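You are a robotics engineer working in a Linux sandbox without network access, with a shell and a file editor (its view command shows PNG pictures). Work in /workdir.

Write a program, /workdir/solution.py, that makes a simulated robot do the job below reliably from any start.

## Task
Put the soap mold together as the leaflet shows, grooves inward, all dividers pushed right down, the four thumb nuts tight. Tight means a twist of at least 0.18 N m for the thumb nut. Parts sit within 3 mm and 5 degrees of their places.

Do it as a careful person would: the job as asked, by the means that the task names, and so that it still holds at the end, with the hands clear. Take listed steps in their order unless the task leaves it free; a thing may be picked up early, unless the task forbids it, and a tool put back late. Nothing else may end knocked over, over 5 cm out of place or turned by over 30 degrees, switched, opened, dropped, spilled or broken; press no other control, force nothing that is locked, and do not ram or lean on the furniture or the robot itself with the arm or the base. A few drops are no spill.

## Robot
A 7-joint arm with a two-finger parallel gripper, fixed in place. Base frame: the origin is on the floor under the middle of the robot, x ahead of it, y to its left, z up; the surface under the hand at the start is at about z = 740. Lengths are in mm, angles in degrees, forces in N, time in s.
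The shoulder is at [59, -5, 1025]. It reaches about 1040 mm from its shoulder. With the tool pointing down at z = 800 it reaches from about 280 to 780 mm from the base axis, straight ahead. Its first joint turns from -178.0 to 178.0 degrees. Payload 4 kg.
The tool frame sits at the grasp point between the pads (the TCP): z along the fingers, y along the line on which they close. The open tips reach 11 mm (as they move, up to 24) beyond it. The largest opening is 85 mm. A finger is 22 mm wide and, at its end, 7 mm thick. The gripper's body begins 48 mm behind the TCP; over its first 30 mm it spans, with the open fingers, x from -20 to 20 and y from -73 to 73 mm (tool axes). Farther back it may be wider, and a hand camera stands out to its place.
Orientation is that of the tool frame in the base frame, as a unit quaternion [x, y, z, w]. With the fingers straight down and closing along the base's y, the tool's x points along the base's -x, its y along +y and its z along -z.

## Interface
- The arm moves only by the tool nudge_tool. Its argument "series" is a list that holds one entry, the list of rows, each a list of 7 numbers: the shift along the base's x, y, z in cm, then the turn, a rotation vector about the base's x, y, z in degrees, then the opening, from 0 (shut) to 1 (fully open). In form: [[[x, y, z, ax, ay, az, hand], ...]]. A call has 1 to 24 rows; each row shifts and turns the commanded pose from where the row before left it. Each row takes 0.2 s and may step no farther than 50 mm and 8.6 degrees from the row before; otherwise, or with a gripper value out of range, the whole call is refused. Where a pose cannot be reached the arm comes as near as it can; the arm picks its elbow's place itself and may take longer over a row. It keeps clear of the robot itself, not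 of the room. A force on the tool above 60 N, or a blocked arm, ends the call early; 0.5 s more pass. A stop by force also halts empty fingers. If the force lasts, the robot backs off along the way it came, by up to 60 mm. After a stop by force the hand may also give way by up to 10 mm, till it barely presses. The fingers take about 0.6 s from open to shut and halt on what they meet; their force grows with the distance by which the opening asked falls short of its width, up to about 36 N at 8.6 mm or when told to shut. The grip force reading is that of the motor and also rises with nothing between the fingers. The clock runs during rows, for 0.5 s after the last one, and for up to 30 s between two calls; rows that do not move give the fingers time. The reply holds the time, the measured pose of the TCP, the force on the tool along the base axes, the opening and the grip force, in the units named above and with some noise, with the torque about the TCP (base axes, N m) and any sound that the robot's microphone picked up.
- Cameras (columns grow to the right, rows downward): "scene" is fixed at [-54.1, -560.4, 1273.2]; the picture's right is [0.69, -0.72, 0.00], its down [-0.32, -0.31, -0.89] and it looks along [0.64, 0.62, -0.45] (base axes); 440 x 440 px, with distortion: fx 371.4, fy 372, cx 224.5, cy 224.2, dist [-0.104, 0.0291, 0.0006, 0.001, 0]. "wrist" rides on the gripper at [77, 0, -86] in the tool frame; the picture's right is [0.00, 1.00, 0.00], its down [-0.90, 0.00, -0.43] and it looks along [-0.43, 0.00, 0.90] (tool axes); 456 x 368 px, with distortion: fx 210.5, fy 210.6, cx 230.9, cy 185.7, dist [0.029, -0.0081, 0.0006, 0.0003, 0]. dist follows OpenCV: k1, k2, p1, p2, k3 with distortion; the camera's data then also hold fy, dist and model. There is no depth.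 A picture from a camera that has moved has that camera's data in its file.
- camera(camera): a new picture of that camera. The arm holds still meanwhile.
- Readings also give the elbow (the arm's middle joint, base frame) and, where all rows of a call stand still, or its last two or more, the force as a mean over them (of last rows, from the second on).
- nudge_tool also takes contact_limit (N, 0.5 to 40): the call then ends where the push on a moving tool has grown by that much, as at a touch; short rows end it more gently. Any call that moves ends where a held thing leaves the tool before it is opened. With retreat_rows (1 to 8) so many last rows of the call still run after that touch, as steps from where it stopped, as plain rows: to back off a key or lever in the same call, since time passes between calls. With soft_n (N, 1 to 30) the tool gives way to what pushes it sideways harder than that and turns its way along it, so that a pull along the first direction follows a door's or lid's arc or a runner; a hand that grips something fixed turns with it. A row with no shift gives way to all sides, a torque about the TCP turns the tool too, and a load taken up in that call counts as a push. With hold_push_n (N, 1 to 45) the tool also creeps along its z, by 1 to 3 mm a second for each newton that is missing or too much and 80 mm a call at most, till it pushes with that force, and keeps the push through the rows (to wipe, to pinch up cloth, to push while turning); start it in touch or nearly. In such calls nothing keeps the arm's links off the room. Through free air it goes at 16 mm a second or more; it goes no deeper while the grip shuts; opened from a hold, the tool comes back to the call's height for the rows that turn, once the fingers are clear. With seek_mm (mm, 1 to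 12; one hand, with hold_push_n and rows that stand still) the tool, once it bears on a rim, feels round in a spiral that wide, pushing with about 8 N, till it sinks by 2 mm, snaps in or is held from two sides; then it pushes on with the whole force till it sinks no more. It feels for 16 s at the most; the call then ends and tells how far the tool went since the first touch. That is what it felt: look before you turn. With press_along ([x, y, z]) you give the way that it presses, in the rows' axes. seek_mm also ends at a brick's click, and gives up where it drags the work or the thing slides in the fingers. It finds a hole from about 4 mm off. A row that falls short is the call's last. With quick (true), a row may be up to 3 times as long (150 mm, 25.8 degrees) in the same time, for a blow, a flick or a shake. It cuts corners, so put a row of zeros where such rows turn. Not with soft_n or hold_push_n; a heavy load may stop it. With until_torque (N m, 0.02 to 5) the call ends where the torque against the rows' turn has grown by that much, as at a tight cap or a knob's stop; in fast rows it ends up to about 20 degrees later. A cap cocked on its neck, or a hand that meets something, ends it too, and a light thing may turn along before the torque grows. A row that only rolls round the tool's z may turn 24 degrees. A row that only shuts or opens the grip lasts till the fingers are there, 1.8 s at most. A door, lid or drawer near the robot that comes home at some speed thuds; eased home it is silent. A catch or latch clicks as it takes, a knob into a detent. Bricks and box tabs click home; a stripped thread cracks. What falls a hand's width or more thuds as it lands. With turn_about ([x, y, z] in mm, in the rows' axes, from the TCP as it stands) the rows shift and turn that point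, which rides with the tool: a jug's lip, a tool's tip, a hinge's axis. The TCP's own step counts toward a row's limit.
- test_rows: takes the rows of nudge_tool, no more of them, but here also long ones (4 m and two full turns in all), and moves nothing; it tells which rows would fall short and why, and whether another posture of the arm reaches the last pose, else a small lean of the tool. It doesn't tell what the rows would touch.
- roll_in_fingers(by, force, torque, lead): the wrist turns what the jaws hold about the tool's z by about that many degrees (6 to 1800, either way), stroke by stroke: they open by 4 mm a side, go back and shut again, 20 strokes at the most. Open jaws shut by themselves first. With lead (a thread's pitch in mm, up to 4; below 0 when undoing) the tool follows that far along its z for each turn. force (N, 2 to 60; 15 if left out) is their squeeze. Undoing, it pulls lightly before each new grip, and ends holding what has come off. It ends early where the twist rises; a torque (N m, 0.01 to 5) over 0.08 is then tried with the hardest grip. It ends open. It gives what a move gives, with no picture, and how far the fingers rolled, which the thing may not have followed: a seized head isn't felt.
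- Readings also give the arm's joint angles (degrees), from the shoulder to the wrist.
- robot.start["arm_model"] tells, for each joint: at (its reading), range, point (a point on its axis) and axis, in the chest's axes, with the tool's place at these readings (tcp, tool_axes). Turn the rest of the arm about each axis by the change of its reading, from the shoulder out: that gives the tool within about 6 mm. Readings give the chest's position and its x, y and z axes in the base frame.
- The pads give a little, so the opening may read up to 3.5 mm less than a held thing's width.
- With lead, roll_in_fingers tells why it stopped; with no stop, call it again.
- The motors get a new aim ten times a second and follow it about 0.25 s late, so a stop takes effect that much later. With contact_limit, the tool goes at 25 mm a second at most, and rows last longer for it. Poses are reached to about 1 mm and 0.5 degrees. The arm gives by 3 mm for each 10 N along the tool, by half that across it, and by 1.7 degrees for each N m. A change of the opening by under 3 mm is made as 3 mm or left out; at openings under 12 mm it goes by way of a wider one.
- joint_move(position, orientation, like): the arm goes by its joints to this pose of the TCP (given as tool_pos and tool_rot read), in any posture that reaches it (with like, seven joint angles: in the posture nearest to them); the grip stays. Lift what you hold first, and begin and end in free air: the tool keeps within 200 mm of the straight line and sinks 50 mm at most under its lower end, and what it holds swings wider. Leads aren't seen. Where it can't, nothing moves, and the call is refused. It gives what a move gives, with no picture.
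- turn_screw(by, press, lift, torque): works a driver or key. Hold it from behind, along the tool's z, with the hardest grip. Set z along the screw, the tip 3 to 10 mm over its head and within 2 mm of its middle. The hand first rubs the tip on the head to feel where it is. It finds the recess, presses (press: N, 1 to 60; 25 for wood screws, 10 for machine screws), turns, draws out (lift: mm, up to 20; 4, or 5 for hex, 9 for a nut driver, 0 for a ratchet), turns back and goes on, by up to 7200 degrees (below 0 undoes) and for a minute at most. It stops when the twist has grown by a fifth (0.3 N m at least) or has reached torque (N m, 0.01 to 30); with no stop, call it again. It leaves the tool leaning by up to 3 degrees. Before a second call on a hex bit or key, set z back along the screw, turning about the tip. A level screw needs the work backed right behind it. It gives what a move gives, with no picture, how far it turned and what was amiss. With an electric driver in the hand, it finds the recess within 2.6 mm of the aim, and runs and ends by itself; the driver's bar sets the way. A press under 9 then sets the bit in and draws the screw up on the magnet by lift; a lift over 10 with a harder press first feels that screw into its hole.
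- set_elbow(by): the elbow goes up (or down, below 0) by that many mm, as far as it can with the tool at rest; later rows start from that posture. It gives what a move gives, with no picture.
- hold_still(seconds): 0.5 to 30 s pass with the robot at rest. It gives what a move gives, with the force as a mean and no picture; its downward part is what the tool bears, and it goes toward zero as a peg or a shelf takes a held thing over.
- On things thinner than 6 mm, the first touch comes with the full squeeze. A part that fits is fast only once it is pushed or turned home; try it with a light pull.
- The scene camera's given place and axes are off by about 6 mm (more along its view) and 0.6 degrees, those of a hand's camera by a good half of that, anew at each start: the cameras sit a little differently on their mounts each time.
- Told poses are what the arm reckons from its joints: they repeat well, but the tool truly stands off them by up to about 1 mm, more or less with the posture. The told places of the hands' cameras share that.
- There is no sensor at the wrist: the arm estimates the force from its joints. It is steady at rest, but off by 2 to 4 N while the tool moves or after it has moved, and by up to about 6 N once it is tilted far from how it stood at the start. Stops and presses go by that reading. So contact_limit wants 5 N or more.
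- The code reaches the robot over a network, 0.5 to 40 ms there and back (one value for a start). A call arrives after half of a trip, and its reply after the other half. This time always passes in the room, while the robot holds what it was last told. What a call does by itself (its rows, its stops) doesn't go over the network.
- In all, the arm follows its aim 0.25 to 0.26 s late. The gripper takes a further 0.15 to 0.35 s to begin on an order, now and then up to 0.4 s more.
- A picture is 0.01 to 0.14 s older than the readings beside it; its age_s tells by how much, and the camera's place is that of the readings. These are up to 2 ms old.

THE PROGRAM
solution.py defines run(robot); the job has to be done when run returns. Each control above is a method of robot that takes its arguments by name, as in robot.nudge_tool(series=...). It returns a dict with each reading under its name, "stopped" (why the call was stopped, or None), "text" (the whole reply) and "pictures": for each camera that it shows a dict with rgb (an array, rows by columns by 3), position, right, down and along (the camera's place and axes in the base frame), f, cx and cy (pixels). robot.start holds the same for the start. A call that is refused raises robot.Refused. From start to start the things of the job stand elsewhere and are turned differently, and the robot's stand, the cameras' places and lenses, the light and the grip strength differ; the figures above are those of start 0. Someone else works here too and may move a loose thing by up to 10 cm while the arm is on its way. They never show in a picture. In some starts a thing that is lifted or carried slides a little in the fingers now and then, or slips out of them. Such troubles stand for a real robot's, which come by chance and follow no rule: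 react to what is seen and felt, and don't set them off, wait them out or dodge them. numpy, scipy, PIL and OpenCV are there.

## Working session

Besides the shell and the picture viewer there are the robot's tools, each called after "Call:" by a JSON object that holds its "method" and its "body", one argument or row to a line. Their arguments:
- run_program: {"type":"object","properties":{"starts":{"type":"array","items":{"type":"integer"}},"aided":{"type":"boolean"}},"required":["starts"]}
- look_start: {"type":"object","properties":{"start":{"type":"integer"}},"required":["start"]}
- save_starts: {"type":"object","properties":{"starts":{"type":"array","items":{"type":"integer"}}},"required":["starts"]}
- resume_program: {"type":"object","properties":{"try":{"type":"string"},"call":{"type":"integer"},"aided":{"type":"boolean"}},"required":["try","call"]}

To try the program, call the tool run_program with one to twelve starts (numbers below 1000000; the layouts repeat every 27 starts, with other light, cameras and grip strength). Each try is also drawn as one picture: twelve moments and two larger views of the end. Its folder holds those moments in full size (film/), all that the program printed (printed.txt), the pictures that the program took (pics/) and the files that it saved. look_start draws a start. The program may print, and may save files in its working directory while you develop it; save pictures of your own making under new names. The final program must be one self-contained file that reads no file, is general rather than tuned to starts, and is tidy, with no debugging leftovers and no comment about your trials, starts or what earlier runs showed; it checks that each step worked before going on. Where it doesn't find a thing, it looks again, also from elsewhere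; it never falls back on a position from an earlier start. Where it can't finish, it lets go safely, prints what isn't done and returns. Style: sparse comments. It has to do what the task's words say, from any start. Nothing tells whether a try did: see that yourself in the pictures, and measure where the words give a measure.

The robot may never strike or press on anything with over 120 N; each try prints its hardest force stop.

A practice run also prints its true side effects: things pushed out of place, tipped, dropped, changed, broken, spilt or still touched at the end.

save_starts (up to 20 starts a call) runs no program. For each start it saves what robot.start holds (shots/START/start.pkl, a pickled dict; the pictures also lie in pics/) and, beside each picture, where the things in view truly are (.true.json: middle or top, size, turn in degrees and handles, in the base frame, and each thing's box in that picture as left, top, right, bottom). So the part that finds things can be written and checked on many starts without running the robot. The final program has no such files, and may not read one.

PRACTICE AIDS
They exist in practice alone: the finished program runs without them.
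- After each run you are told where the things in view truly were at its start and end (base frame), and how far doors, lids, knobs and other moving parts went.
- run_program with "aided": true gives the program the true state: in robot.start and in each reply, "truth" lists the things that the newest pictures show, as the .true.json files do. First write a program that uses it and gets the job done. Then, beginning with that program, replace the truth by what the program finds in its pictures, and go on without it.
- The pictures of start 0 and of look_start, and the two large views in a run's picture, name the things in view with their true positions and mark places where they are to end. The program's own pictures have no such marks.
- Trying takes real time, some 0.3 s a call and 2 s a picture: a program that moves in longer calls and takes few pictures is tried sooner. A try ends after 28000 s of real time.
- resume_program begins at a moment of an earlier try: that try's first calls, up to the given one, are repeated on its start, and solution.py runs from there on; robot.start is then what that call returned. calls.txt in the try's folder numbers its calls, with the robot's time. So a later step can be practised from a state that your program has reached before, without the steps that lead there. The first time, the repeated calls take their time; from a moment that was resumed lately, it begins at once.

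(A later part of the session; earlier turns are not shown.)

```bash
cd /workdir && sed -n 1,420p src/50_job.py
```

```text
# ---------------------------------------------------------------- the mold

class Seat:
    """Where a part belongs on the base.

    rims are the heights over that at which its tips, `tip` from its middle, must find an opening; rest is
    a place beside the seat where it can be pressed level; lead keeps a tip off the bottom of its groove.
    """

    def __init__(self, shape, place, rest, rims, tip=0.0, lead=0.0):
        self.shape, self.T, self.rest, self.rims, self.tip, self.lead = shape, flat(*place), rest, rims, tip, lead
        self.part = None


def seats():
    top, both = BASE_H + WALL_H, (-1, 1)
    return ([Seat(SIDE, (0, s * STUD_Y, BASE_H, 90 + 90 * s), (12, 0, STUD_TOP - BASE_H), STUD_STEPS - BASE_H, STUD_X)
             for s in both]
            + [Seat(END, (s * END_X, 0, BASE_H, 90 * s), (0, 13, WALL_H), [WALL_H], END.length / 2, 1.2) for s in both]
            + [Seat(LONG, (0, -s * LONG_Y, BASE_H, 90 + 90 * s), (0, STUD_Y - LONG_Y, WALL_H), [WALL_H], LONG.length / 2, 1.0)
               for s in both]
            + [Seat(CROSS, (s * CROSS_X, 0, BASE_H, 90), (6, 12, WALL_H), [WALL_H], CROSS.length / 2, 0.5) for s in (0, -1, 1)]
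            + [Seat(BATTEN, (s * STUD_X, 0, top, 90), (0, 65 * s, 0), STUD_STEPS - top, STUD_Y) for s in both]
            + [Seat(NUT, (x, y, top + BATTEN_H), (0, -0.45 * y, 0), [NUT_H]) for x, y in (STUDS[i] for i in (0, 3, 1, 2))])


# offsets (along the part, away from the blocked tip; across it) that are tried in turn
GROOVE_FEELERS = [(0, 0), (0.8, 0.5), (0.8, -0.5), (1.8, 0), (1, 2), (1, -2), (2.8, 0.5), (2.2, -2), (2.2, 2), (-1, 0), (3.8, 0)]
HOLE_FEELERS = [(0, 0)] + [(r * np.cos(a), r * np.sin(a)) for r, count, first in ((1.3, 6, 0), (2.4, 6, 0.5), (2.6, 6, 0), (3.6, 12, 0.5))
                           for a in (np.argsort(np.arange(count) % 2, kind='stable') + first) * 2 * np.pi / count]
WIGGLES = [(0, 0)] + [(s * b, s * a) for b, a in ((0, 0.6), (0.7, 0), (0, 1.2), (0.7, 0.9), (0.7, -0.9), (1.4, 0))
                      for s in (1, -1)]
# heights over a rim, and offsets, through which a tip is swung until it drops in
SWING = [(2, 0, 0), (2, 0, 0), (-1.2, 0, 0), (-1.7, 0.7, 1.3), (-2, -0.7, 1.3), (-2.3, -0.7, -1.3), (-2.6, 0.7, -1.3),
         (-2.9, 0, 0), (-3.3, 0, 0)]
THREAD_H = 6.0
TORQUE = 0.3


def headroom(shape):
    """The clearance under a carried part that allows for its sliding down in the fingers."""
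    return min(shape.height, 32) + 12


class Job:
    def __init__(self, robot):
        self.arm, self.seats = Arm(robot), seats()
        self.board = self.base = None
        self.held = self.grip = self.full_grip = self.origin = None
        self.loose, self.views, self.surveys, self.white = [], [], 0, np.ones(3, np.float32)

    @property
    def placed(self):
        return [s.part for s in self.seats if s.part]

    @property
    def scene(self):
        return [self.base] + self.placed + self.loose

    def obstacles(self, but=None):
        return [Part(BOARD, self.board), Part(RACKS, self.board), Part(POSTS, self.base.T)] + [
            p for p in self.scene if p is not but]

    def floor(self, xy):
        """The height of the table, the board or the mold at this place."""
        tops = [TABLE_Z]
        for part in [Part(BOARD, self.board), self.base] + self.placed:
            local, boxes = apply(inv(part.T), (*xy, 0))[:2], part.shape.boxes
            tops += list(part.T[2, 3] + boxes[((boxes[:, 0, :2] < local) & (local < boxes[:, 1, :2])).all(1), 1, 2])
        return max(tops)

    # ------------------------------------------------------------ moving and looking

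    def go(self, T, z=TRAVEL_Z):
        """To T, over everything on the table."""
        here = self.arm.aimed
        near = norm((T - here)[:2, 3]) < 15 and norm(difference(here, T)[3:]) < 8
        path = [] if near else [raised(A, z) for A in (here, T) if A[2, 3] < z - 1]
        if self.arm.move(*path, T):
            raise Trouble('the arm was stopped on its way')
        self.check_held()

    def look_at(self, point, eye_z=1000.0):
        if self.board is not None:
            point = apply(self.board, np.clip(apply(inv(self.board), point), (-480, -250, 0), (540, 130, 100)))
        if self.held:
            self.go(vantage(point, eye_z + 70, self.arm.mount, (10, 0)))
        else:
            self.arm.asked = FULL_OPENING
            self.go(vantage(point, eye_z, self.arm.mount))
        return self.look()

    def look(self):
        view = self.arm.look()
        view.soft *= self.white
        if self.held:
            self.held.T = view.hand @ self.grip
            view.carried = [Part(self.held.shape, self.held.T)]
        keep_view(view)  #DBG
        return view

    def find_base(self):
        """Finds the base, and corrects the camera's mount and colours on it."""
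        arm = self.arm
        arm.unfold(aim((500, 80, 1020), 0, 25))
        views = [self.look()]
        for y in (None, -150, 330):
            if y is not None:
                views.append(self.look_at(np.array([650, y, BOARD_Z]), 1120))
            bases = []
            for x, y, yaw in Plan(views, BASE, BOARD_Z + BASE_H, WORK_AREA).rectangles(*LINER, 3):
                bases.append(Part(BASE, flat(x, y, BOARD_Z, yaw - 180)))
                fit(views, bases[-1:], (10, 10, 6, 0.5, 0.5, 5), view_error=FIXED)
                log('    cand', describe(bases[-1]))  #DBG
            self.base = max(bases, key=lambda p: p.support, default=None)
            if self.base and self.base.support > 0.5:
                break
        else:
            raise Trouble('the base is not in sight')
        centre = self.base.T[:3, 3] * [1, 1, 0]
        self.base.T = flat(*centre[:2], BOARD_Z, yaw_of(self.base.T))
        for offset, side, lean in (((-30, -50, 895), 100, 0), ((-100, 0, 900), 0, 30), ((-30, 50, 895), -100, 0),
                                   ((-40, 0, 885), 0, 0)):
            self.go(raised(aim(centre + offset, side, lean), 0), 880)
            views.append(self.look())
        before = arm.mount.copy()  #DBG
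        fit(views, [self.base], (20, 20, 0.2, 0.05, 0.05, 10), reaches=(10, 7, 4, 3, 2, 1.5, 1.5),
            mount_error=(4, 4, 4, 0.5, 0.5, 0.5))
        log('base', describe(self.base), 'mount', untwist(inv(before) @ arm.mount))  #DBG
        if self.base.support < 0.55:
            raise Trouble('the base could not be measured')
        self.base.T = flat(*self.base.T[:3, 3], yaw_of(self.base.T))
        liner = apply(self.base.T, [(x, y, BASE_H) for x in (-70, 0, 70) for y in (-50, 0, 50)])
        self.white = 220 / np.median(np.vstack([v.colours(liner, []) for v in views]), axis=0).astype(np.float32)
        for view in views:
            view.soft *= self.white
        self.views = views

    def survey(self):
        """Looks over the whole table, each time from other places, for the parts that are missing."""
        anchor = flat(*apply(self.base.T, (0, -35, 0))[:2], BOARD_Z, -90) if self.board is None else self.board
        dx, dy = ((0, 0), (45, 60), (-45, -50), (0, 100))[self.surveys % 4]
        views = [] if self.surveys else self.views
        self.surveys += 1
        for x, y in ((215, 0), (410, 30), (110, -135), (-110, -135), (-235, -40), (-400, 30), (-260, 70)):
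            views.append(self.look_at(apply(anchor, (x + dx, y + dy, 20)), 1040))
        for shape in (END, LONG, CROSS, SIDE, BATTEN, NUT):
            if shape is SIDE and self.board is None:
                self.board = self.board_under_racks()
                if self.board is None:
                    return
            count = sum(s.shape is shape and not s.part for s in self.seats) - sum(p.shape is shape for p in self.loose)
            if count > 0:
                self.loose += find(shape, views, self.table_area(), self.scene, self.floor, count)
        for p in self.loose:  #DBG
            log('  loose', describe(p))  #DBG

    def table_area(self):
        if self.board is None:
            return WORK_AREA
        corners = apply(self.board, [(x, y, 0) for x in TABLE_AREA[::2] for y in TABLE_AREA[1::2]])[:, :2]
        return (*np.sort(corners, axis=0)[:2].mean(0), *np.sort(corners, axis=0)[2:].mean(0))

    def board_under_racks(self):
        boards = [flat(*p.T[:2, 3], BOARD_Z, wrap(2 * yaw_of(p.T)) / 2 - 90) @ flat(-slot, 0, 0)
                  for p in self.loose for slot in RACK_SLOTS[p.shape.name]]

        def misfit(T):
            return sum(min(20, *(norm(apply(T, (x, 0, 0))[:2] - p.T[:2, 3]) for x in RACK_SLOTS[p.shape.name]))
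                       for p in self.loose)
        return min(boards, key=misfit) if len(self.loose) > 2 else None

    def shift_mold(self, T):
        change = flat(*T[:2, 3], BOARD_Z, yaw_of(T)) @ inv(self.base.T)
        for part in [self.base] + self.placed:
            part.T = change @ part.T

    def drawn_mold(self):
        """The mold so far as one rigid part, with everything exactly in its seat."""
        return merged([self.base] + [Part(s.shape, self.base.T @ s.T) for s in self.seats if s.part])

    def track_mold(self, views, start=None):
        """Corrects the mold's pose as a whole; tells whether the views bear it out."""
        mold = self.drawn_mold()
        if start is not None:
            mold.T = start
        fit(views, [mold], (5, 5, 0.1, 0.05, 0.05, 2), self.loose, (4, 2.5, 1.5, 1.5))
        log('  track', describe(mold), 'moved', untwist(inv(self.base.T) @ mold.T))  #DBG
        if mold.support > 0.5:
            self.shift_mold(mold.T)
        return mold.support > 0.5

    def search_mold(self, views):
        """Finds the mold anew, by its liner or by the top of a side."""
        area, starts = around(self.base.T[:2, 3], 240), []
        if self.seats[0].part:
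            for x, y, yaw in Plan(views, SIDE, BOARD_Z + BASE_H + WALL_H, area).rectangles(SIDE.length, SIDE.width, 4):
                starts += [flat(x, y, BOARD_Z, yaw - 180) @ flat(0, s * STUD_Y, 0) for s in (-1, 1)]
        for x, y, yaw in Plan(views, BASE, BOARD_Z + BASE_H, area).rectangles(*LINER, 2):
            starts.append(flat(x, y, BOARD_Z, yaw - 180))
        molds = [Part(self.drawn_mold().shape, T) for T in starts]
        for mold in molds:
            fit(views, [mold], (10, 10, 0.5, 0.05, 0.05, 4), reaches=(6, 4, 2.5, 1.5), view_error=FIXED)
            log('    cand', describe(mold))  #DBG
        return bool(molds) and self.track_mold(views, max(molds, key=lambda p: p.support).T)

    def mold_views(self, spread=60, eye_z=1000):
        points = [apply(self.base.T, (x, -10, 60)) for x in (-spread, spread)]
        return [self.look_at(p, eye_z) for p in sorted(points, key=lambda p: norm(p - self.arm.aimed[:3, 3]))]

    def check_mold(self):
        """Measures the mold and each part in it."""
        for spread, eye_z in ((60, 1000), (130, 1060), (30, 1120)):
            views = self.mold_views(spread, eye_z)
            if self.track_mold(views):
                break
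            if self.search_mold(views):
                views = self.mold_views()
                if self.track_mold(views):
                    break
        else:
            raise Trouble('the mold is not in sight')
        for seat in self.seats:
            if seat.part:
                seat.part.T = self.base.T @ seat.T
        fit(views, [self.base] + self.placed, [(1, 1, 0.1, 0, 0, 0.3)] + [
            (1, 0.7, 1.5, 0.7, 0.5 * (p.shape is not NUT), 0.3 * (p.shape is not NUT)) for p in self.placed],
            self.loose, (3, 2, 1.5, 1.5))
        log('   base', describe(self.base))  #DBG
        log('   high', *['%.1f/%.2f' % (self.excess(s), s.part.support) for s in self.seats if s.part])  #DBG

    def excess(self, seat):
        """How far the higher tip of a placed part stands above its seat."""
        T = inv(self.base.T @ seat.T) @ seat.part.T
        return T[2, 3] + abs(T[2, 0]) * seat.shape.length / 2

    def mold_stayed(self, view):
        mold = merged([self.base] + self.placed)
        fit([view], [mold], (5, 5, 0.1, 0.05, 0.05, 2), self.loose, view_error=2 * VIEW_ERROR)
        moved = untwist(inv(self.base.T) @ mold.T)
        log('  stayed', describe(mold), 'moved', moved)  #DBG
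        return mold.support > 0.4 and norm(moved[:2]) < 3.5 and abs(moved[5]) < 1

    def inspect(self, part):
        """Measures a loose part from close by; it may have been moved."""
        self.loose.remove(part)
        shape, area = part.shape, self.table_area()
        for eye_z in (985, 985, 1060, 985):
            along, across = part.T[:3, 0] * [1, 1, 0] * 0.15 * shape.length, part.T[:3, 1] * [1, 1, 0] * 35
            if shape is NUT:
                along, across = X * 15, Y * 50
            points = [middle(part) + s * (along + across) for s in (-1, 1)]
            views = [self.look_at(p, eye_z) for p in sorted(points, key=lambda p: norm(p - self.arm.aimed[:3, 3]))]
            near = refine(part, views, self.scene, self.floor)
            log('  near', describe(near))  #DBG
            if near.support < 0.75:
                others = find(shape, views, np.clip(around(middle(part), 140), area[:2] * 2, area[2:] * 2),
                              self.scene, self.floor, 1)
                near = others[0] if others and others[0].support > near.support + 0.05 else near
            if near.support > 0.4 and not any(overlap(near, p) for p in self.scene):
                settled, part = norm(middle(near) - middle(part)) < 40 and eye_z < 1000, near
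                if settled and part.support > 0.52:
                    self.loose.append(part)
                    self.level(part, views)
                    return part, views
        raise Trouble(f'the {shape.name} is not where it was')

    def level(self, part, views):
        """Measures a part that stands squarely on the board or the table with that known."""
        floor = self.floor(middle(part)[:2])
        if tilt_of(part.T) < {NUT: 8, BATTEN: 1.5}.get(part.shape, 2) and abs(part.T[2, 3] - floor) < 3.5:
            part.T = flat(*middle(part)[:2], floor, yaw_of(part.T))
            part.slack = (4, 4, 0.3, 0.05, 0.05, 2 * (part.shape is not NUT))
        fit(views, [part], part.slack, self.scene, (2.5, 1.5, 1.5))
        log('  level', describe(part), part.slack[2])  #DBG

    # ------------------------------------------------------------ picking and laying down

    def has_room(self, hand):
        """Whether the hand and the wrist stay over the table."""
        ends = apply(inv(self.board), apply(hand, [(0, 0, 0), (0, 0, -WRIST_TO_TCP)]))
        return ends[:, 0].min() > TABLE_AREA[0] + 35 and ends[:, 0].max() < TABLE_AREA[2] and ends[:, 1].max() < TABLE_AREA[3]

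    def plan_grasp(self, part, goals):
        """The best grasp of this part that also serves at one of the goals: grasp, opening, goal, skew.

        With no goal the fingers may come askew to the part, which they turn as they shut.
        """
        shape, options = part.shape, []
        offsets = {SIDE: (35, 0, -35), BATTEN: (0, -30, 30, -55, 55)}.get(shape, (0,))
        depths = (8.5, 7, 5.5, 4) if shape is BATTEN else (32, 26, 20)
        leans = (0, 10, 20, -10) if shape is CROSS else (0, 10, 20, 30, 40, 50, -10, -20)
        skews = (0,) if goals else (0, 15, -15, 28, -28, 40, -40)
        for side, lean, offset, depth, skew, goal in product((0, 180), leans, offsets, depths, skews, goals or [None]):
            G = grasp(shape, offset, side, lean, depth, skew)
            ends = [part.T @ G] + ([goal @ G] if goals else [])
            if all(reachable(shifted(T, Z * z)) for T, top in zip(ends, (45, 90)) for z in (0, top)):
                cost = (abs(lean) * (1 if lean > 0 else 2) + 0.3 * abs(offset - offsets[0]) + 40 * (1 - depth / depths[0])
                        + abs(skew) + sum(0.1 * abs(lean_and_roll(T)[1]) + max(0, norm(wrist_of(T)) - 705) for T in ends))
                options.append((cost, G, goal, skew))
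        others, studs = self.obstacles(part), [Part(POSTS, self.base.T)]
        for _, G, goal, skew in sorted(options, key=lambda o: o[0]):
            if self.has_room(part.T @ G) and not (goals and clearance(goal @ G, shape.width + 12, studs) < 4):
                a = np.radians(abs(skew))
                for opening in (shape.width + 2 * FINGER_HALF_WIDTH * np.sin(a)) / np.cos(a) + np.array([16, 9]):
                    if clearance(part.T @ G, opening, others) > 0.7:
                        return G, opening, goal, skew
        return None

    def plan_nut_grasp(self, nut):
        """A grasp from which the nut can be turned upright, or halfway there: grasp and opening."""
        axis, options = nut.T[:3, 2], []
        ways = range(-90, 91, 15) if abs(axis[2]) > 0.99 else heading(axis) + np.array([0, 180])
        for way, lean in product(ways, NUT_LEANS):
            cost = min(unrest(inv(aim((0, 0, 0), way, lean)) @ nut.T, then) for then in NUT_LEANS) + 0.8 * abs(lean)
            for opening, depth in product((42, 37), (9, 6, 4.5, 3, 1.5)):
                T = nut_grasp(nut, way, lean, depth)
                if reachable(T) and reachable(shifted(T, Z * 45)) and self.has_room(T):
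                    options.append((cost + 0.1 * abs(wrap(way)) + 3 * abs(depth - 6 - abs(lean) / 15) - opening, T, opening))
        others = self.obstacles(nut)
        for _, T, opening in sorted(options, key=lambda o: o[0]):
            if clearance(T, opening, others) > 1.7:
                along = unit(np.cross(axis, T[:3, 1]))
                nut.T = pose(nut.T[:3, 3], np.c_[along, np.cross(axis, along), axis])
                nut.slack = nut.slack if axis[2] > 0.99 else (2, 2, 2, 2, 2, 0)
                return inv(nut.T) @ T, opening
        raise Trouble('a nut cannot be reached')

    def pick(self, part, views, G, opening, skew=0):
        arm, shape = self.arm, part.shape
        arm.asked = max(opening, 50)
        self.go(shifted(part.T @ G, Z * 45))
        view, again = self.look(), Part(shape, part.T)
        fit([view], [again], (2, 2, 0.5, 0.2, 0.2, 0.5), [p for p in self.scene if p is not part], (4, 2.5, 1.5), FIXED)
        log('  above', describe(again))  #DBG
        if again.support < min(0.5, 0.6 * part.support):
            raise Trouble(f'the {shape.name} is not where it was')
        fit(views + [view], [part], part.slack, self.scene, (3, 2, 1.5))
        part.T = arm.T @ inv(view.hand) @ part.T
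        log('  found', describe(part))  #DBG
        arm.grip(opening)
        goal = part.T @ G
        if arm.move(shifted(goal, Z * 36), goal, step=12, contact_limit=12):
            raise Trouble(f'the fingers met something beside the {shape.name}')
        arm.grip(0)
        rep(arm, '  gripped', goal)  #DBG
        if not shape.width - 4.2 < arm.opening < (opening - 5 if skew else shape.width + 2.2):
            raise Trouble(f'the fingers missed the {shape.name}')
        part.T, G = part.T @ flat(0, 0, 0, skew), flat(0, 0, 0, -skew) @ G
        if skew:
            part.T, G = part.T @ flat(0, G[1, 3], 0), shifted(G, -Y * G[1, 3])
        self.loose.remove(part)
        self.held, self.origin, self.full_grip = part, part.T, inv(G)
        # the pads square the part and set it in the middle; only along it and in height is it as it was seen
        self.grip = inv(G) @ twist(untwist(G @ inv(arm.T) @ part.T) * (1, 0, 1, 0, 1, 0))
        arm.slide(Z * 45, step=15)
        self.check_held()

    def check_held(self):
        if self.held and self.arm.opening < max(1.5, self.held.shape.width - 5):
            raise Dropped('a part slipped out of the fingers')

    def release(self, rise=50):
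        arm, part = self.arm, self.held
        arm.slide(Z * max(0.0, arm.T[2, 3] - arm.aimed[2, 3] - 1))
        part.T, self.held = arm.T @ self.grip, None
        arm.grip(arm.opening + 12)
        arm.move(raised(arm.aimed, arm.aimed[2, 3] + rise), step=20)
        return part

    def free_places(self, shape, near, others):
        """Poses on the board with room for this shape and the fingers, the best first."""
        deep = int(170 - max(30, 0.4 * shape.length))
        spots = apply(self.board, [(x, y, 0) for x in range(-410, 411, 10) for y in range(-deep, min(deep, 100) + 1, 10)])
        spine = np.linspace(-0.5, 0.5, 9)[:, None] * (shape.length - shape.width) * self.board[:3, 1] + Z * 8
        room = np.min([gap(spots[:, None] + spine, p).min(1) + 10 * (p.shape is RACKS)
                       for p in others if p.shape is not BOARD], axis=0) - shape.width / 2
        cost = np.linalg.norm(spots - near, axis=1) + 40 * np.maximum(0, 35 - room)
        return [flat(*spots[i], yaw_of(self.board) + 90) for i in np.argsort(cost) if room[i] > 12]

    def lay_down(self, place):
        """Lowers the held part on to a place; a rack's slot is felt for."""
        arm, shape = self.arm, self.held.shape
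        self.go(shifted(place, Z * headroom(shape)) @ inv(self.grip))
        for aside in (0, 0.8, -0.8, 1.6, -1.6, 0) if shape.name in RACK_SLOTS else (0,):
            T = place @ flat(0, aside, 0) @ inv(self.grip)
            arm.move(shifted(T, Z * (arm.aimed[2, 3] + 3 * bool(aside) - T[2, 3])))
            arm.move(shifted(T, -Z * 4), step=5, contact_limit=7)
            if arm.T[2, 3] < T[2, 3] + 6:
                break
        rep(arm, '  laid down', T)  #DBG
        part = self.release(headroom(shape) + 6)
        part.T = place
        self.loose.append(part)

    def put_back(self, near=None, keep_clear=()):
        """Frees the hand: the held part goes back to its rack, or on to a free place."""
        shape, near = self.held.shape, self.origin[:3, 3] if near is None else near
        if shape.name in RACK_SLOTS:
            return self.lay_down(self.origin)
        turns, others = [pose(), HALF_TURN], self.obstacles() + list(keep_clear)
        if shape is NUT:
            hand = aim((0, 0, 0), 0, min(NUT_LEANS, key=lambda lean: unrest(self.grip, lean)))
            nut = hand @ self.grip
            lowest = min(apply(nut, NUT.points)[:, 2].min(),
                         apply(hand, [(x, 0, tip_length(NUT.width)) for x in (-11, 11)])[:, 2].min() - 1)
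            nut = shifted(nut, -np.r_[apply(nut, Z * NUT_H / 2)[:2], lowest])
            turns = [flat(0, 0, 0, way) @ nut for way in (0, 40, -40)]
            log('  lay nut', tilt_of(nut), tilt_of(hand))  #DBG
        for place in self.free_places(shape, near, others):
            for T in (place @ R for R in turns):
                hand = T @ inv(self.grip)
                if (all(reachable(shifted(hand, Z * z), 705) for z in (0, 110))
                        and clearance(shifted(hand, Z * 4), shape.width + 12, others) > 3):
                    return self.lay_down(T)
        self.lay_down(self.origin)

    def set_aside(self, nut, views, keep_clear=()):
```

```bash
cd /workdir && sed -n 420,820p src/50_job.py; cat dev/dbg.py dev/mk.sh dev/e8.py dev/ev.sh
```

```text
    def set_aside(self, nut, views, keep_clear=()):
        """Lays a nut flat on a free place."""
        self.pick(nut, views, *self.plan_nut_grasp(nut))
        self.put_back(None, keep_clear)

    def pull_needed(self):
        """How far the mold has to come toward the robot for the hand to stand upright over every stud."""
        for pull in range(0, 250, 2):
            studs = apply(self.base.T, [(x, y - pull, STUD_TOP + 40) for x, y in STUDS])
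            if (all(norm(wrist_of(aim(p))) < (724 if pull == 0 else 719) for p in studs)
                    and apply(inv(self.board), studs)[:, 1].max() < (145 if pull == 0 else 130)):
                return pull
        raise Trouble('the mold stands out of reach')

    def bring_near(self):
        pull, arm = self.pull_needed(), self.arm
        if not pull:
            return
        swept = Part(BASE, self.base.T @ flat(0, -pull, 0))
        log('pull', pull)  #DBG
        for _ in range(8):
            nuts = [p for p in self.loose if p.shape is NUT and gap(middle(p), swept) < NUT_R + 14]
            if not nuts:
                break
            self.set_aside(*self.inspect(nuts[0]), [swept])
        self.check_mold()
        side = self.seats[0].part
        T = min((side.T @ grasp(SIDE, CROSS_X / 2, way, 0, 22) for way in (0, 180)), key=lambda T: abs(lean_and_roll(T)[1]))
        arm.asked = SIDE.width + 18
        self.go(shifted(T, Z * 40))
        if arm.move(T, step=12, contact_limit=12):
            raise Trouble('the fingers met something beside the near side')
        arm.grip(0)
        start = arm.T
        arm.slide(-self.base.T[:3, 1] * (pull + 1), step=6)
        rep(arm, '  pulled', arm.aimed)  #DBG
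        self.shift_mold(shifted(self.base.T, (arm.T - start)[:3, 3] * [1, 1, 0]))
        arm.move(arm.T)
        arm.grip(SIDE.width + 18)
        arm.slide(Z * 50, step=20)
        self.check_mold()

    # ------------------------------------------------------------ seating

    def aim_of(self, seat, like):
        """The seat's pose, taken from the parts that it engages, and turned the way of `like`."""
        T = self.base.T @ seat.T
        holders = {END: (SIDE, [(s * END_X, 5, 0) for s in (-1, 1)]), LONG: (END, [(s * LONG_Y, 1.5, 0) for s in (-1, 1)]),
                   CROSS: (LONG, [(s * CROSS_X, 0, 0) for s in (-1, 0, 1)])}
        if seat.shape in holders:
            shape, marks = holders[seat.shape]
            a, b = (min(apply(p.T, np.add(marks, Z * 0.8 * WALL_H)), key=lambda w: norm(w - T[:3, 3]))
                    for p in self.placed if p.shape is shape)
            skew = wrap(2 * (heading(b - a) - yaw_of(T))) / 2
            T = flat(*(a + b)[:2] / 2, T[2, 3], yaw_of(T) + skew * (0.3 if seat.shape is CROSS else 1))
        if seat.shape is SIDE:
            T = T @ flat(0, -0.3, 0)
        if seat.shape is NUT:
            return flat(*T[:3, 3], heading(T[:3, 3] - SHOULDER))
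        return T if T[:3, 0] @ like[:3, 0] > 0 else T @ HALF_TURN

    def rest_of(self, seat, goal):
        return shifted(goal, (self.base.T @ seat.T)[:3, :3] @ seat.rest)

    def hover(self, seat, like):
        """Brings the held part over its rest and checks that the mold is there; gives the seat's pose."""
        for _ in range(4):
            goal = self.aim_of(seat, like)
            if not reachable(shifted(goal, Z * (seat.rims[0] + 5)) @ inv(self.grip), 732):
                raise Trouble('the mold has been moved out of reach')
            T = shifted(self.rest_of(seat, goal), Z * headroom(seat.shape)) @ inv(self.grip)
            self.go(raised(T, 0), max(TRAVEL_Z, T[2, 3]))
            view = self.look()
            log('   true', truth_of(TRUE_NAME[seat.shape], self.held.T[:3, 3]), 'mine', middle(self.held))  #DBG
            if self.mold_stayed(view):
                return goal
            self.check_mold()
        raise Trouble('the mold keeps moving')

    def pinch(self):
        """The middle of the pads' hold, in the held part's frame."""
        shape, hand = self.held.shape, inv(self.grip)
        z = shape.height - min(16, shape.height / 2)
        return hand[:3, 3] + hand[:3, 2] * (z - hand[2, 3]) / hand[2, 2]

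    def pivot(self, angle):
        """Takes into account that the held part has turned between the pads."""
        self.grip = self.grip @ pose(self.pinch(), turn(Y * angle)) @ pose(-self.pinch())

    def settle(self, rest):
        """Presses the held part level on a rest, which tells how it sits in the fingers; mends a slid grip."""
        arm, shape = self.arm, self.held.shape
        for _ in range(3):
            T = rest @ inv(self.grip)
            arm.move(shifted(T, Z * min(arm.aimed[2, 3] - T[2, 3], headroom(shape) - 5)))
            touched = arm.move(shifted(T, -Z * 10), step=5, contact_limit=10)
            self.check_held()
            if not touched:
                return False
            arm.slide(-Z * 6, step=3)
            x = untwist(inv(arm.T @ self.grip) @ rest)
            self.pivot(x[4])
            self.grip = self.grip @ flat(0, 0, rest[2, 3] - (arm.T @ self.grip)[2, 3])
            slid = (inv(self.grip) - inv(self.full_grip))[2, 3]
            log('   settle', x, 'slid %.1f' % slid, 'F', arm.force)  #DBG
            arm.move(shifted(arm.T, -Z * 0.5))
            if -3.5 < slid < min(10, shape.height / 3):
                arm.slide(Z * 5)
                return True
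            arm.grip(max(shape.width + 6, 12.5))
            arm.slide(-Z * (slid - 1), step=5, contact_limit=8)
            arm.grip(0)
            self.grip = self.grip @ flat(0, 0, rest[2, 3] - (arm.T @ self.grip)[2, 3])
            log('   REGRIP', arm.opening)  #DBG
            self.check_held()
            arm.slide(Z * 5)
        return False

    def straighten(self):
        """Levels the held part lengthwise on the near side's top."""
        rests = [self.base.T @ flat(0, -STUD_Y, BASE_H + WALL_H, yaw) for yaw in (0, 180)]
        rest = min(rests, key=lambda T: abs(lean_and_roll(T @ inv(self.grip))[1]))
        self.go(shifted(rest, Z * headroom(self.held.shape)) @ inv(self.grip))
        return self.settle(rest)

    def lags(self, tip):
        """How much higher than commanded the held part's two tips are."""
        tips = apply(self.grip, [(tip, 0, 0), (-tip, 0, 0)])
        return (apply(self.arm.T, tips) - apply(self.arm.aimed, tips))[:, 2]

    def height_over(self, goal):
        return (self.arm.T @ self.grip)[2, 3] - goal[2, 3]

    def feel_in(self, seat, goal, first):
        """Feels one tip after the other past each rim and pushes the part home; tells whether it went."""
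        arm, tip = self.arm, seat.tip
        along, across, heights = 0.0, np.zeros(2), np.full(2, seat.rims[0] + 4.0)

        def hand(dx=0.0, dy=0.0):
            slope = np.degrees(np.array([0, heights[1] - heights[0], across[0] - across[1]]) / (2 * tip))
            return goal @ pose((along + dx, across.mean() + dy, heights.mean()), turn(slope)) @ inv(self.grip)

        def passes(i, rim, path):
            for moves in (SWING, [(-min(6.0, rim - 1), 0, 0)]):
                for height, dx, dy in moves:
                    heights[i] = rim + height
                    path.append(hand(dx, dy))
                arm.follow(path)
                path, lag = [], self.lags(tip)[i]
                log('    feel', rim, i, height, np.array([along, across[i]]), 'lag', self.lags(tip), 'F', arm.force)  #DBG
                if lag > 1.6:
                    lever_arm, yielded = (1 - 2 * i) * tip - self.pinch()[0], max(0.0, -height - lag - 0.6)
                    self.pivot(-np.degrees(0.7 * yielded * lever_arm / max(abs(lever_arm), tip) ** 2))
                    return False
            return True

        arm.move(shifted(arm.aimed, Z * max(0.0, hand()[2, 3] - arm.aimed[2, 3])), hand(), step=15)
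        for rim in seat.rims:
            heights[:] = rim + 2.5
            if arm.move(hand(), step=5, contact_limit=10):
                return False
            for i in (first, 1 - first):
                away = 2 * i - 1
                centre = (along + seat.lead * away * (1 + (i != first)), across[i])
                for back, aside in GROOVE_FEELERS if seat.lead else HOLE_FEELERS:
                    heights[i] = rim + 2
                    lifted = hand()
                    along, across[i] = centre[0] + back * away, centre[1] + aside
                    if passes(i, rim, [lifted]):
                        break
                else:
                    return False
            along -= seat.lead * away
            heights[:] = max(rim - 9, 1)
            arm.follow([hand()])
            heights[:] = max(rim - 12, 1)
            arm.follow([hand()])
            log('    step %.1f' % heights[0], 'lag', self.lags(tip), 'F', arm.force)  #DBG
            if self.lags(tip).max() > 2.6:
                return False
        centre = (along, across.copy())
        for back, aside in WIGGLES if seat.shape is CROSS else WIGGLES[:4]:
            heights[:] = self.height_over(goal) + 2 * bool(back or aside)
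            along, across = centre[0] + back, centre[1] + aside
            arm.follow([hand()] * 2)
            heights[:] = -4
            arm.move(hand(), step=3, contact_limit=11)
            log('    sink', (back, aside), 'level %.1f' % self.height_over(goal), 'lag', self.lags(tip), 'F', arm.force)  #DBG
            if self.height_over(goal) < 3:
                arm.move(shifted(arm.T, -Z * 10), step=3)
                log('    press', 'level %.1f' % self.height_over(goal), 'lag', self.lags(tip), 'F', arm.force)  #DBG
                if self.height_over(goal) < 1.5:
                    return True
        return False

    def feel_on(self, seat, goal):
        """Feels the held nut over the stud's tip and down to the thread; tells whether it went."""
        arm, rim = self.arm, seat.rims[0]

        def hand(offset, height):
            return goal @ flat(*offset, height) @ inv(self.grip)

        last = (0, 0)
        arm.move(shifted(arm.aimed, Z * (rim + 4 - self.height_over(goal))), hand(last, rim + 4), step=15)
        for offset in HOLE_FEELERS:
            arm.follow([hand(last, rim + 2)] + [hand(offset, rim + z) for z in (2, 2, -1, -4)])
            last = offset
            log('    feel nut', np.array(offset), 'level %.1f' % self.height_over(goal), 'F', arm.force)  #DBG
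            if self.height_over(goal) < rim - 2.2:
                arm.move(hand(offset, THREAD_H - 3), step=2)
                log('    thread', 'level %.1f' % self.height_over(goal), 'F', arm.force)  #DBG
                if self.height_over(goal) < THREAD_H + 2:
                    return True
        return False

    def insert(self, seat, like):
        """Brings the held part into its seat, a nut only on to its thread; gives the seat's pose."""
        for attempt in range(4):
            level = attempt > 0 and seat.shape in (END, CROSS) and self.straighten()
            goal = self.hover(seat, like)
            first = (attempt + ((goal @ inv(self.grip))[:3, 0] @ goal[:3, 0] < 0)) % 2
            if level or self.settle(self.rest_of(seat, goal)):
                if self.feel_on(seat, goal) if seat.shape is NUT else self.feel_in(seat, goal, int(first)):
                    return goal
            self.look()  #DBG
            log('   FAILED', truth_of(TRUE_NAME[seat.shape], self.held.T[:3, 3]), 'mine', middle(self.held))  #DBG
            self.check_held()
            self.arm.slide(Z * (seat.rims[0] + 25 - self.height_over(goal)), step=8)
            self.check_mold()
        raise Trouble(f'the {seat.shape.name} does not go in')

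    def press_down(self, seat):
        """Presses on a placed part with the fingertips; gives how far it still stands above its seat."""
        arm, shape, excess = self.arm, seat.shape, []
        arm.asked = 0.0
        for x in (0,) if shape is NUT else (-0.3 * shape.length, 0.3 * shape.length):
            top = apply(self.base.T @ seat.T, (x, 0, shape.height))
            T = aim(top + Z * (tip_length(0) - 1), heading(top))
            self.go(raised(shifted(T, Z * 30), 0), 890)
            arm.move(shifted(T, -Z * 5), step=5, contact_limit=10)
            arm.slide(-Z * 8, step=3)
            excess.append(arm.T[2, 3] - T[2, 3])
            arm.slide(Z * 35)
        log('  PRESS', shape.name, np.array(excess))  #DBG
        return max(excess)

    def verify(self, newest):
        """Presses down whatever looks high; the newest part counts as loose again if it stays so."""
        self.check_mold()
        for seat in self.seats:
            if seat.part and seat.shape is not NUT and (
                    self.excess(seat) > 2 or seat.part.support < 0.5 if seat is newest else self.excess(seat) > 3.5):
                if self.press_down(seat) > 2 and seat is newest:
                    self.loose.append(seat.part)
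                    seat.part = None
                    raise Trouble(f'the {seat.shape.name} is not right down')

    # ------------------------------------------------------------ nuts

    def nut_hand(self, seat, height):
        """The hand around a nut that is this high over its seat, with the fingertips clear of the batten."""
        p = np.r_[seat.part.T[:2, 3], (self.base.T @ seat.T)[2, 3] + height + 6 + tip_length(NUT.width) - 1]
        return aim(p, heading(p - SHOULDER))

    def screw(self, seat, height):
        """Runs the nut between the fingers down from this height; tells whether it came tight at the bottom."""
        arm, tight = self.arm, False
        while height > -2 and not tight:
            rolled, tight = arm.roll(720, TORQUE)
            height -= max(rolled, 36) / 360
            if arm.reading['stopped']:
                break
            arm.slide(Z * (self.nut_hand(seat, max(0.0, height)) - arm.aimed)[2, 3])
        log('  screwed', height, tight)  #DBG
        arm.move(raised(arm.aimed, arm.aimed[2, 3] + 40), step=20)
        return tight and height < 1.5

    def tighten(self, seat):
        """Feels whether a nut is on its stud, right down and tight, and makes it so."""
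        arm = self.arm
        for attempt in range(4):
            height = max(0.0, self.press_down(seat))
            arm.asked = NUT.width + 14
            T = self.nut_hand(seat, height)
            self.go(shifted(T, Z * 25), 890)
            if arm.move(T, step=8, contact_limit=10):
                raise Trouble('the fingers met something beside a nut')
            arm.grip(0)
            if arm.opening < NUT.width - 6:
                seat.part = None
                raise Dropped('a nut is not on its stud')
            if attempt > 1 and height > 2:
                height -= arm.roll(-432, 2 * TORQUE)[0] / 360
            if self.screw(seat, height):
                return
        raise Trouble('a nut does not come tight')

    # ------------------------------------------------------------ steps

    def next_loose(self, seat):
        for _ in range(3):
            parts = [p for p in self.loose if p.shape is seat.shape]
            if parts and self.board is not None:
                goal = self.base.T @ seat.T
                return min(parts, key=lambda p: norm(p.T[:3, 3] - goal[:3, 3])
                           + 1000 * (p.shape is END and p.T[:3, 0] @ goal[:3, 0] < 0))
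            self.survey()
        raise Trouble(f'no {seat.shape.name} is in sight')

    def fetch(self, seat):
        """Picks up a part for this seat; gives the pose in which it is to go there."""
        part, goal = self.next_loose(seat), self.base.T @ seat.T
        goals = [goal] if seat.shape in (SIDE, END) else [goal, goal @ HALF_TURN]
        for _ in range(4):
            part, views = self.inspect(part)
            if part.shape is NUT:
                self.pick(part, views, *self.plan_nut_grasp(part))
                if unrest(self.grip, 0) < 2.5:
                    return goal
                self.put_back()
                continue
            plan = self.plan_grasp(part, goals) or part.shape in (SIDE, BATTEN) and self.plan_grasp(part, [])
            if not plan:
                break
            G, opening, way, skew = plan
            log('  plan', untwist(G @ inv(aim((0, 0, 0)))), opening, skew, way is None)  #DBG
            self.pick(part, views, G, opening, skew)
            if way is not None:
                return way
            self.put_back(goal[:3, 3])
        raise Trouble(f'the {seat.shape.name} cannot be reached')

    def fill(self, seat):
        if self.seats[0].part:
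            self.bring_near()
        goal = self.insert(seat, self.fetch(seat))
        if seat.shape is NUT:
            seat.part, self.held = self.held, None
            seat.part.T = goal
            keep_job(self, 'nut')  #DBG
            if not self.screw(seat, THREAD_H):
                self.check_mold()
                self.tighten(seat)
        else:
            seat.part = self.release()
            seat.part.T = goal
        self.verify(seat)

    def recover(self, trouble):
        """Frees the hand and lifts it clear."""
        arm = self.arm
        if isinstance(trouble, Dropped):
            self.held = None
        if self.held:
            self.put_back()
        arm.grip(max(arm.asked, arm.opening + 10))
        arm.move(raised(arm.aimed, TRAVEL_Z), step=20)
        self.check_mold()

    def run(self):
        self.find_base()
        self.survey()
        self.assemble()

    def assemble(self):
        """Fills the seats in their order and then goes over the nuts once more."""
        unchecked, troubles, trouble = [s for s in self.seats if s.shape is NUT], {}, None
        while unchecked:
            seat = next((s for s in self.seats if not s.part), unchecked[0])
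            log('=== seat', self.seats.index(seat), seat.shape.name, 'call', self.arm.robot.calls)  #DBG
            keep_job(self, '%d_%d' % (self.seats.index(seat), self.arm.robot.calls))  #DBG
            try:
                if trouble:
                    self.recover(trouble)
                    trouble = None
                if seat.part:
                    self.bring_near()
                    self.tighten(seat)
                    self.check_mold()
                    unchecked.remove(seat)
                else:
                    self.fill(seat)
            except Trouble as error:
                log('RETRY', error)  #DBG
                trouble, troubles[seat] = error, troubles.get(seat, 0) + 1
                if troubles[seat] > 6:
                    raise


def run(robot):
    robot = Spy(robot)  #DBG
    job = Job(robot)
    try:
        job.run()
        print('Done. cpu %d' % time.process_time())
    except Trouble as trouble:
        log('TROUBLE', trouble)  #DBG
        print(f'Not done: {trouble}.', sum(bool(s.part) for s in job.seats), 'cpu %d' % time.process_time())

import pickle,time
cv2.setNumThreads(1)
np.set_printoptions(precision=2,suppress=True,linewidth=250)
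KNOWN={'time_s','tool_pos','tool_rot','contact_force','mean force','ft_torque','grip_width','gripper_force','joint angles','elbow','chest position','chest axes','fingers rolled','strokes','stopped','sound','','taken',"joints allow a turn about the tool's z of"}
SPY=[None];LOGF=[None]
class Spy:
    def __init__(s,robot): s.r=robot;s.start=robot.start;s.calls=0;s.t=robot.start['time_s'];s.truth=robot.start.get('truth');s.n=0;s.Refused=robot.Refused;SPY[0]=s
    def __getattr__(s,k):
        f=getattr(s.r,k)
        def g(**kw):
            r=f(**kw);s.calls+=1;s.t=r.get('time_s',s.t)
            if k=='camera': s.truth=r.get('truth')
            if r.get('sound'): log('   SOUND',r['sound'])
            if r.get('stopped') and 'contact_limit' not in kw: log('   STOP',r['stopped'])
            for l in r.get('text','').split('\n'):
                if l.split(':')[0] not in KNOWN and not l.startswith('stopped'): log('   TEXT',l)
            return r
        return g
def log(*a):
    if SPY[0] is None:
        if LOGF[0]: print(*a)
        return
    if LOGF[0] is None: LOGF[0]=open('log.txt','w')
    print('%4d'%SPY[0].t,*a,file=LOGF[0],flush=True)
def keep_view(v):
    s=SPY[0];s.n+=1
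    pickle.dump(dict(jpg=cv2.imencode('.png',v.rgb.astype(np.uint8))[1],hand=v.hand,mount=v.mount.copy(),focal=v.focal,centre=v.centre,dist=v.dist,gripper=v.gripper.boxes,white=getattr(v,'soft').mean((0,1))/v.rgb.mean((0,1)),carried=[(p.shape.name,p.T) for p in v.carried],truth=s.truth,call=s.calls),open('v%03d.pkl'%s.n,'wb'))
    log('      view',s.n,'call',s.calls)
SH={'mold base':BASE,'grooved side':SIDE,'mold end':END,'long divider':LONG,'cross divider':CROSS,'clamp batten':BATTEN,'thumb nut':NUT}
def describe(p):
    R=turn(-Z*yaw_of(p.T))@p.T[:3,:3];s='%s %s yaw %.2f rp %s sup %.2f/%d'%(p.shape.name,np.round(p.T[:3,3],1),yaw_of(p.T),np.round(rotvec(R)[:2],1),p.support,p.seen)
    tr=[t for t in (SPY[0] and SPY[0].truth or []) if SH.get(t['name']) is p.shape or (t['name']=='mold base' and p.shape.name=='mold')]
    if tr:
        c=apply(p.T,(0,0,44 if p.shape.name in('mold','base') else p.shape.height/2));t=min(tr,key=lambda t:norm(c-t['centre']))
        s+=' | true d %s yaw %d tilt %d'%(np.round(c-t['centre'],1),t['yaw'],t['tilt'])
    return s
def show(p,tag=''): print(tag,describe(p))
def rep(a,tag,goal=None):
    r=a.reading
    e='' if goal is None else 'err %s %s'%(a.T[:3,3]-goal[:3,3],rotvec(a.T[:3,:3]@goal[:3,:3].T))
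    log(tag,a.T[:3,3],e,'F',r['contact_force'],r['ft_torque'],'w',r['grip_width'],r['gripper_force'],r['stopped'] or '')
def truth_parts(tr):
    out=[]
    for t in tr:
        if t['name'] in SH:
            s=SH[t['name']];c=t['centre']
            out.append(Part(s,flat(c[0],c[1],t['foot_top_z'][0] if t['tilt']==0 else c[2]-s.height/2,t['yaw']+(90 if s is BATTEN else 0))))
    return out
def truth_of(name,p):
    tr=[t for t in (SPY[0].truth or []) if t['name']==name]
    return min(tr,key=lambda t:norm(np.array(t['centre'])-p)) if tr else None
SHAPES={s.name:s for s in (BOARD,BASE,SIDE,END,LONG,CROSS,BATTEN,NUT)}
def keep_job(j,tag):
    P=lambda p:None if p is None else (p.shape.name,p.T,p.slack)
    pickle.dump(dict(board=j.board,white=j.white,origin=j.origin,full_grip=j.full_grip,base=P(j.base),held=P(j.held),grip=j.grip,loose=[P(p) for p in j.loose],seats=[P(s.part) for s in j.seats],mount=j.arm.mount,aimed=j.arm.aimed,asked=j.arm.asked,call=SPY[0].calls),open('job_%s.pkl'%tag,'wb'))
def load_job(j,d):
    def P(x):
        if x is None: return None
        p=Part(SHAPES[x[0]],np.array(x[1]));p.slack=x[2];return p
    j.board,j.base,j.held=d['board'],P(d['base']),P(d['held']);j.white,j.origin,j.full_grip=d['white'],d['origin'],d['full_grip'];j.grip=d['grip'];j.loose=[P(x) for x in d['loose']];j.surveys=1
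    for s,x in zip(j.seats,d['seats']): s.part=P(x)
    j.arm.mount,j.arm.aimed,j.arm.asked=d['mount'],d['aimed'],d['asked'];SPY[0].calls=d['call']
TRUE_NAME={v:k for k,v in SH.items()}
VERBOSE=False
#!/bin/bash
cd /workdir; cat src/[0-8]*.py dev/dbg.py "$@" > solution.py; python3 -m py_compile solution.py

def probe(job, seat):
    arm=job.arm
    arm.asked = NUT.width + 14
    T = job.nut_hand(seat, 0)
    job.go(shifted(T, Z * 25), 890); arm.move(T, step=8, contact_limit=10)
    def tq():
        v=[]
        for _ in range(2): arm.follow([arm.aimed]*2); v.append(arm.reading['ft_torque'][2])
        return np.mean(v)
    log('   probe open', tq()); arm.grip(0); log('   probe shut', tq())
    T0=arm.T; A0=arm.aimed
    for step in [-1]*4+[-2]*14+[2]*13+[1]*10:
        arm.follow([arm.aimed@flat(0,0,0,step)])
        t=tq()
        log('   probe', 'cmd %.2f'%untwist(inv(A0)@arm.aimed)[5], 'act %.2f'%untwist(inv(T0)@arm.T)[5], '%.2f'%t)
    arm.grip(NUT.width+14); log('   probe open', tq()); arm.slide(Z*40)

_assemble=Job.assemble
def assemble(self):
    _assemble(self)
    probe(self,self.seats[-4])
Job.assemble=assemble
#!/bin/bash
cd /workdir; for d in runs/$1_start${2:-*}; do echo "--- $d"; grep -vE "TEXT (taken|joints|stopped)|twist at the wrist" $d/log.txt | grep -E "RETRY|TROUBLE|FAILED|PRESS [^n]|REGRIP|screwed.*False|SOUND|STOP|SHORT|TEXT|lay nut" | cut -c1-${W:-120} | head -${N:-14}; done
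```

```bash
cd /workdir && ls runs/017_start13 | grep -v '^v[0-9]' | tr '\n' ' '; cat runs/017_start13/printed.txt | head; grep -nE "roll|screwed|PRESS nut|=== seat 1[1-4]|twist" runs/017_start13/log.txt | cut -c1-260
```

```text
calls.txt film film.png job_0_24.pkl job_10_429.pkl job_11_493.pkl job_11_658.pkl job_12_541.pkl job_12_671.pkl job_13_577.pkl job_13_684.pkl job_14_609.pkl job_14_697.pkl job_1_66.pkl job_2_139.pkl job_3_174.pkl job_4_209.pkl job_5_244.pkl job_6_279.pkl job_7_314.pkl job_8_349.pkl job_9_384.pkl job_nut.pkl log.txt pics printed.txt solution.py Done. cpu 56
925: 698 === seat 11 nut call 493
988: 801   roll 720 720.0 None [515.3 185.4 851.1] -179.4983321896579
990: 861   roll 720 720.0 None [515.2 185.3 852.4] -179.80275242559645
992: 921   roll 720 720.0 None [514.3 185.1 851.6] 179.60805640145213
994: 944    STOP the twist at the wrist rose to the torque asked for
995: 944   roll 720 11.0 the twist at the wrist rose to the torque asked for [514.7 185.1 850. ] -31.68747378502846
996: 944   screwed -0.1 True
1007: 949 === seat 12 nut call 541
1051:1032   roll 720 720.0 None [696.9 -74.4 852.1] -179.99059906145163
1053:1092   roll 720 720.0 None [697.8 -73.5 852.5] 179.54450948637106
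1055:1151   roll 720 720.0 None [697.3 -73.4 850.6] 179.63973787566897
1057:1173    STOP the twist at the wrist rose to the torque asked for
1058:1173   roll 720 2.0 the twist at the wrist rose to the torque asked for [697.4 -73.3 850.4] -10.809321468556988
1059:1173   screwed -0.1 True
1070:1179 === seat 13 nut call 577
1110:1269   roll 720 720.0 None [699.1 184.5 851.4] 0.5710159198377482
1112:1332   roll 720 720.0 None [698.3 184.8 852. ] 0.24694832796186006
1114:1394   roll 720 720.0 None [698.7 184.1 849.5] 0.2540608619811735
1116:1407    STOP the twist at the wrist rose to the torque asked for
1117:1407   roll 720 2.0 the twist at the wrist rose to the torque asked for [698.7 184.4 849.6] -15.124863222754527
1118:1407   screwed -0.1 True
1129:1413 === seat 14 nut call 609
1199:1516   roll 720 720.0 None [513.4 -73.4 851.2] 179.95851034427278
1201:1575   roll 720 720.0 None [513.1 -72.9 852.9] 179.33259362346587
1203:1634   roll 720 720.0 None [513.4 -73.5 850.3] 179.14077456654752
1205:1656    STOP the twist at the wrist rose to the torque asked for
1206:1656   roll 720 2.0 the twist at the wrist rose to the torque asked for [513.2 -73.1 850. ] -18.114915137992938
1207:1656   screwed -0.1 True
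1218:1662 === seat 11 nut call 658
1224:1670   PRESS nut [0.47]
1228:1685    STOP the twist at the wrist rose to the torque asked for
1229:1685   roll 720 11.0 the twist at the wrist rose to the torque asked for [515.6 185.3 850.1] -14.473414383154136
1230:1685   screwed 0.3733732309144898 True
1241:1690 === seat 12 nut call 671
1246:1698   PRESS nut [0.42]
1250:1714    STOP the twist at the wrist rose to the torque asked for
1251:1714   roll 720 1.0 the twist at the wrist rose to the torque asked for [695.2 -73.8 850.6] -4.849341259140942
1252:1714   screwed 0.3170947801685543 True
1263:1719 === seat 13 nut call 684
1268:1728   PRESS nut [0.45]
1272:1744    STOP the twist at the wrist rose to the torque asked for
1273:1744   roll 720 8.0 the twist at the wrist rose to the torque asked for [698.1 183.8 850.3] -14.436405694537171
1274:1744   screwed 0.35446824887199 True
1285:1749 === seat 14 nut call 697
1291:1758   PRESS nut [0.36]
1295:1774    STOP the twist at the wrist rose to the torque asked for
1296:1774   roll 720 17.0 the twist at the wrist rose to the torque asked for [512.1 -72.5 850.5] -22.15378462556086
1297:1774   screwed 0.2576919063478954 True
```

```bash
cd /workdir && grep -n "probe" runs/017_start13/log.txt | cut -c1-80 | awk '{print $5,$7,$8}' | paste -sd'|' ; cat dev/t21.py; tail -30 runs/017_start13/calls.txt
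```

```text
  |  |act -0.07 |act 0.05 |act 0.02 |act -0.04 |act 0.04 |act -0.06 |act -0.01 |act 0.17 |act 0.16 |act -0.06 |act 0.11 |act -0.06 |act -0.08 |act -0.08 |act 0.10 |act -0.04 |act 0.14 |act 0.12 |act 0.03 |act 0.00 |act 0.08 |act 0.22 |act 0.40 |act 0.20 |act 0.21 |act 0.28 |act 0.24 |act 0.30 |act 0.56 |act 0.33 |act 0.34 |act 0.26 |act 0.52 |act 0.43 |act 0.30 |act 0.29 |act 0.43 |act 0.30 |act 0.48 |act 0.17 |act 0.32 |  
import pickle,glob,re,sys,numpy as np
for d in sorted(glob.glob('runs/%s_*'%sys.argv[1])):
    L=open(d+'/log.txt').read().split('\n');out=[];n=0
    for i,l in enumerate(L):
        m=re.search(r' view (\d+)',l)
        if m: n=int(m.group(1))
        if "true {'name': 'thumb nut'" in l: y0=float(re.search(r"'yaw': ([-\d.]+)",l).group(1));rolls=[]
        m=re.search(r'roll 720 ([\d.]+) .*\[(.*)\] (.*)',l)
        if m: rolls.append(float(m.group(1)));p=np.array(m.group(2).split(),float);last=float(m.group(3))
        if 'screwed' in l:
            try: tr=pickle.load(open(d+'/v%03d.pkl'%(n+1),'rb'))['truth']
            except: continue
            t=min([t for t in tr if t['name']=='thumb nut'],key=lambda t:np.linalg.norm(np.array(t['centre'])[:2]-p[:2]))
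            out.append('%d:%s'%(sum(rolls),'%+d'%((t['yaw']-y0+180)%360-180) if sum(rolls)>1000 else 'y%d'%t['yaw'])+('(y%d)'%t['yaw'] if sum(rolls)>1000 else ''));rolls=[]
    print(d[5:],*out)
815 1876.3 s nudge_tool
816 1877.3 s nudge_tool
817 1878.1 s nudge_tool
818 1879.0 s nudge_tool
819 1880.0 s nudge_tool
820 1880.8 s nudge_tool
821 1881.7 s nudge_tool
822 1882.6 s nudge_tool
823 1883.4 s nudge_tool
824 1884.3 s nudge_tool
825 1885.2 s nudge_tool
826 1886.0 s nudge_tool
827 1886.9 s nudge_tool
828 1887.8 s nudge_tool
829 1888.5 s nudge_tool
830 1889.5 s nudge_tool
831 1890.4 s nudge_tool
832 1891.1 s nudge_tool
833 1892.1 s nudge_tool
834 1893.0 s nudge_tool
835 1893.7 s nudge_tool
836 1894.6 s nudge_tool
837 1895.6 s nudge_tool
838 1896.3 s nudge_tool
839 1897.2 s nudge_tool
840 1898.2 s nudge_tool
841 1900.0 s nudge_tool
842 1901.0 s nudge_tool
843 1901.9 s nudge_tool
844 1902.6 s nudge_tool
```

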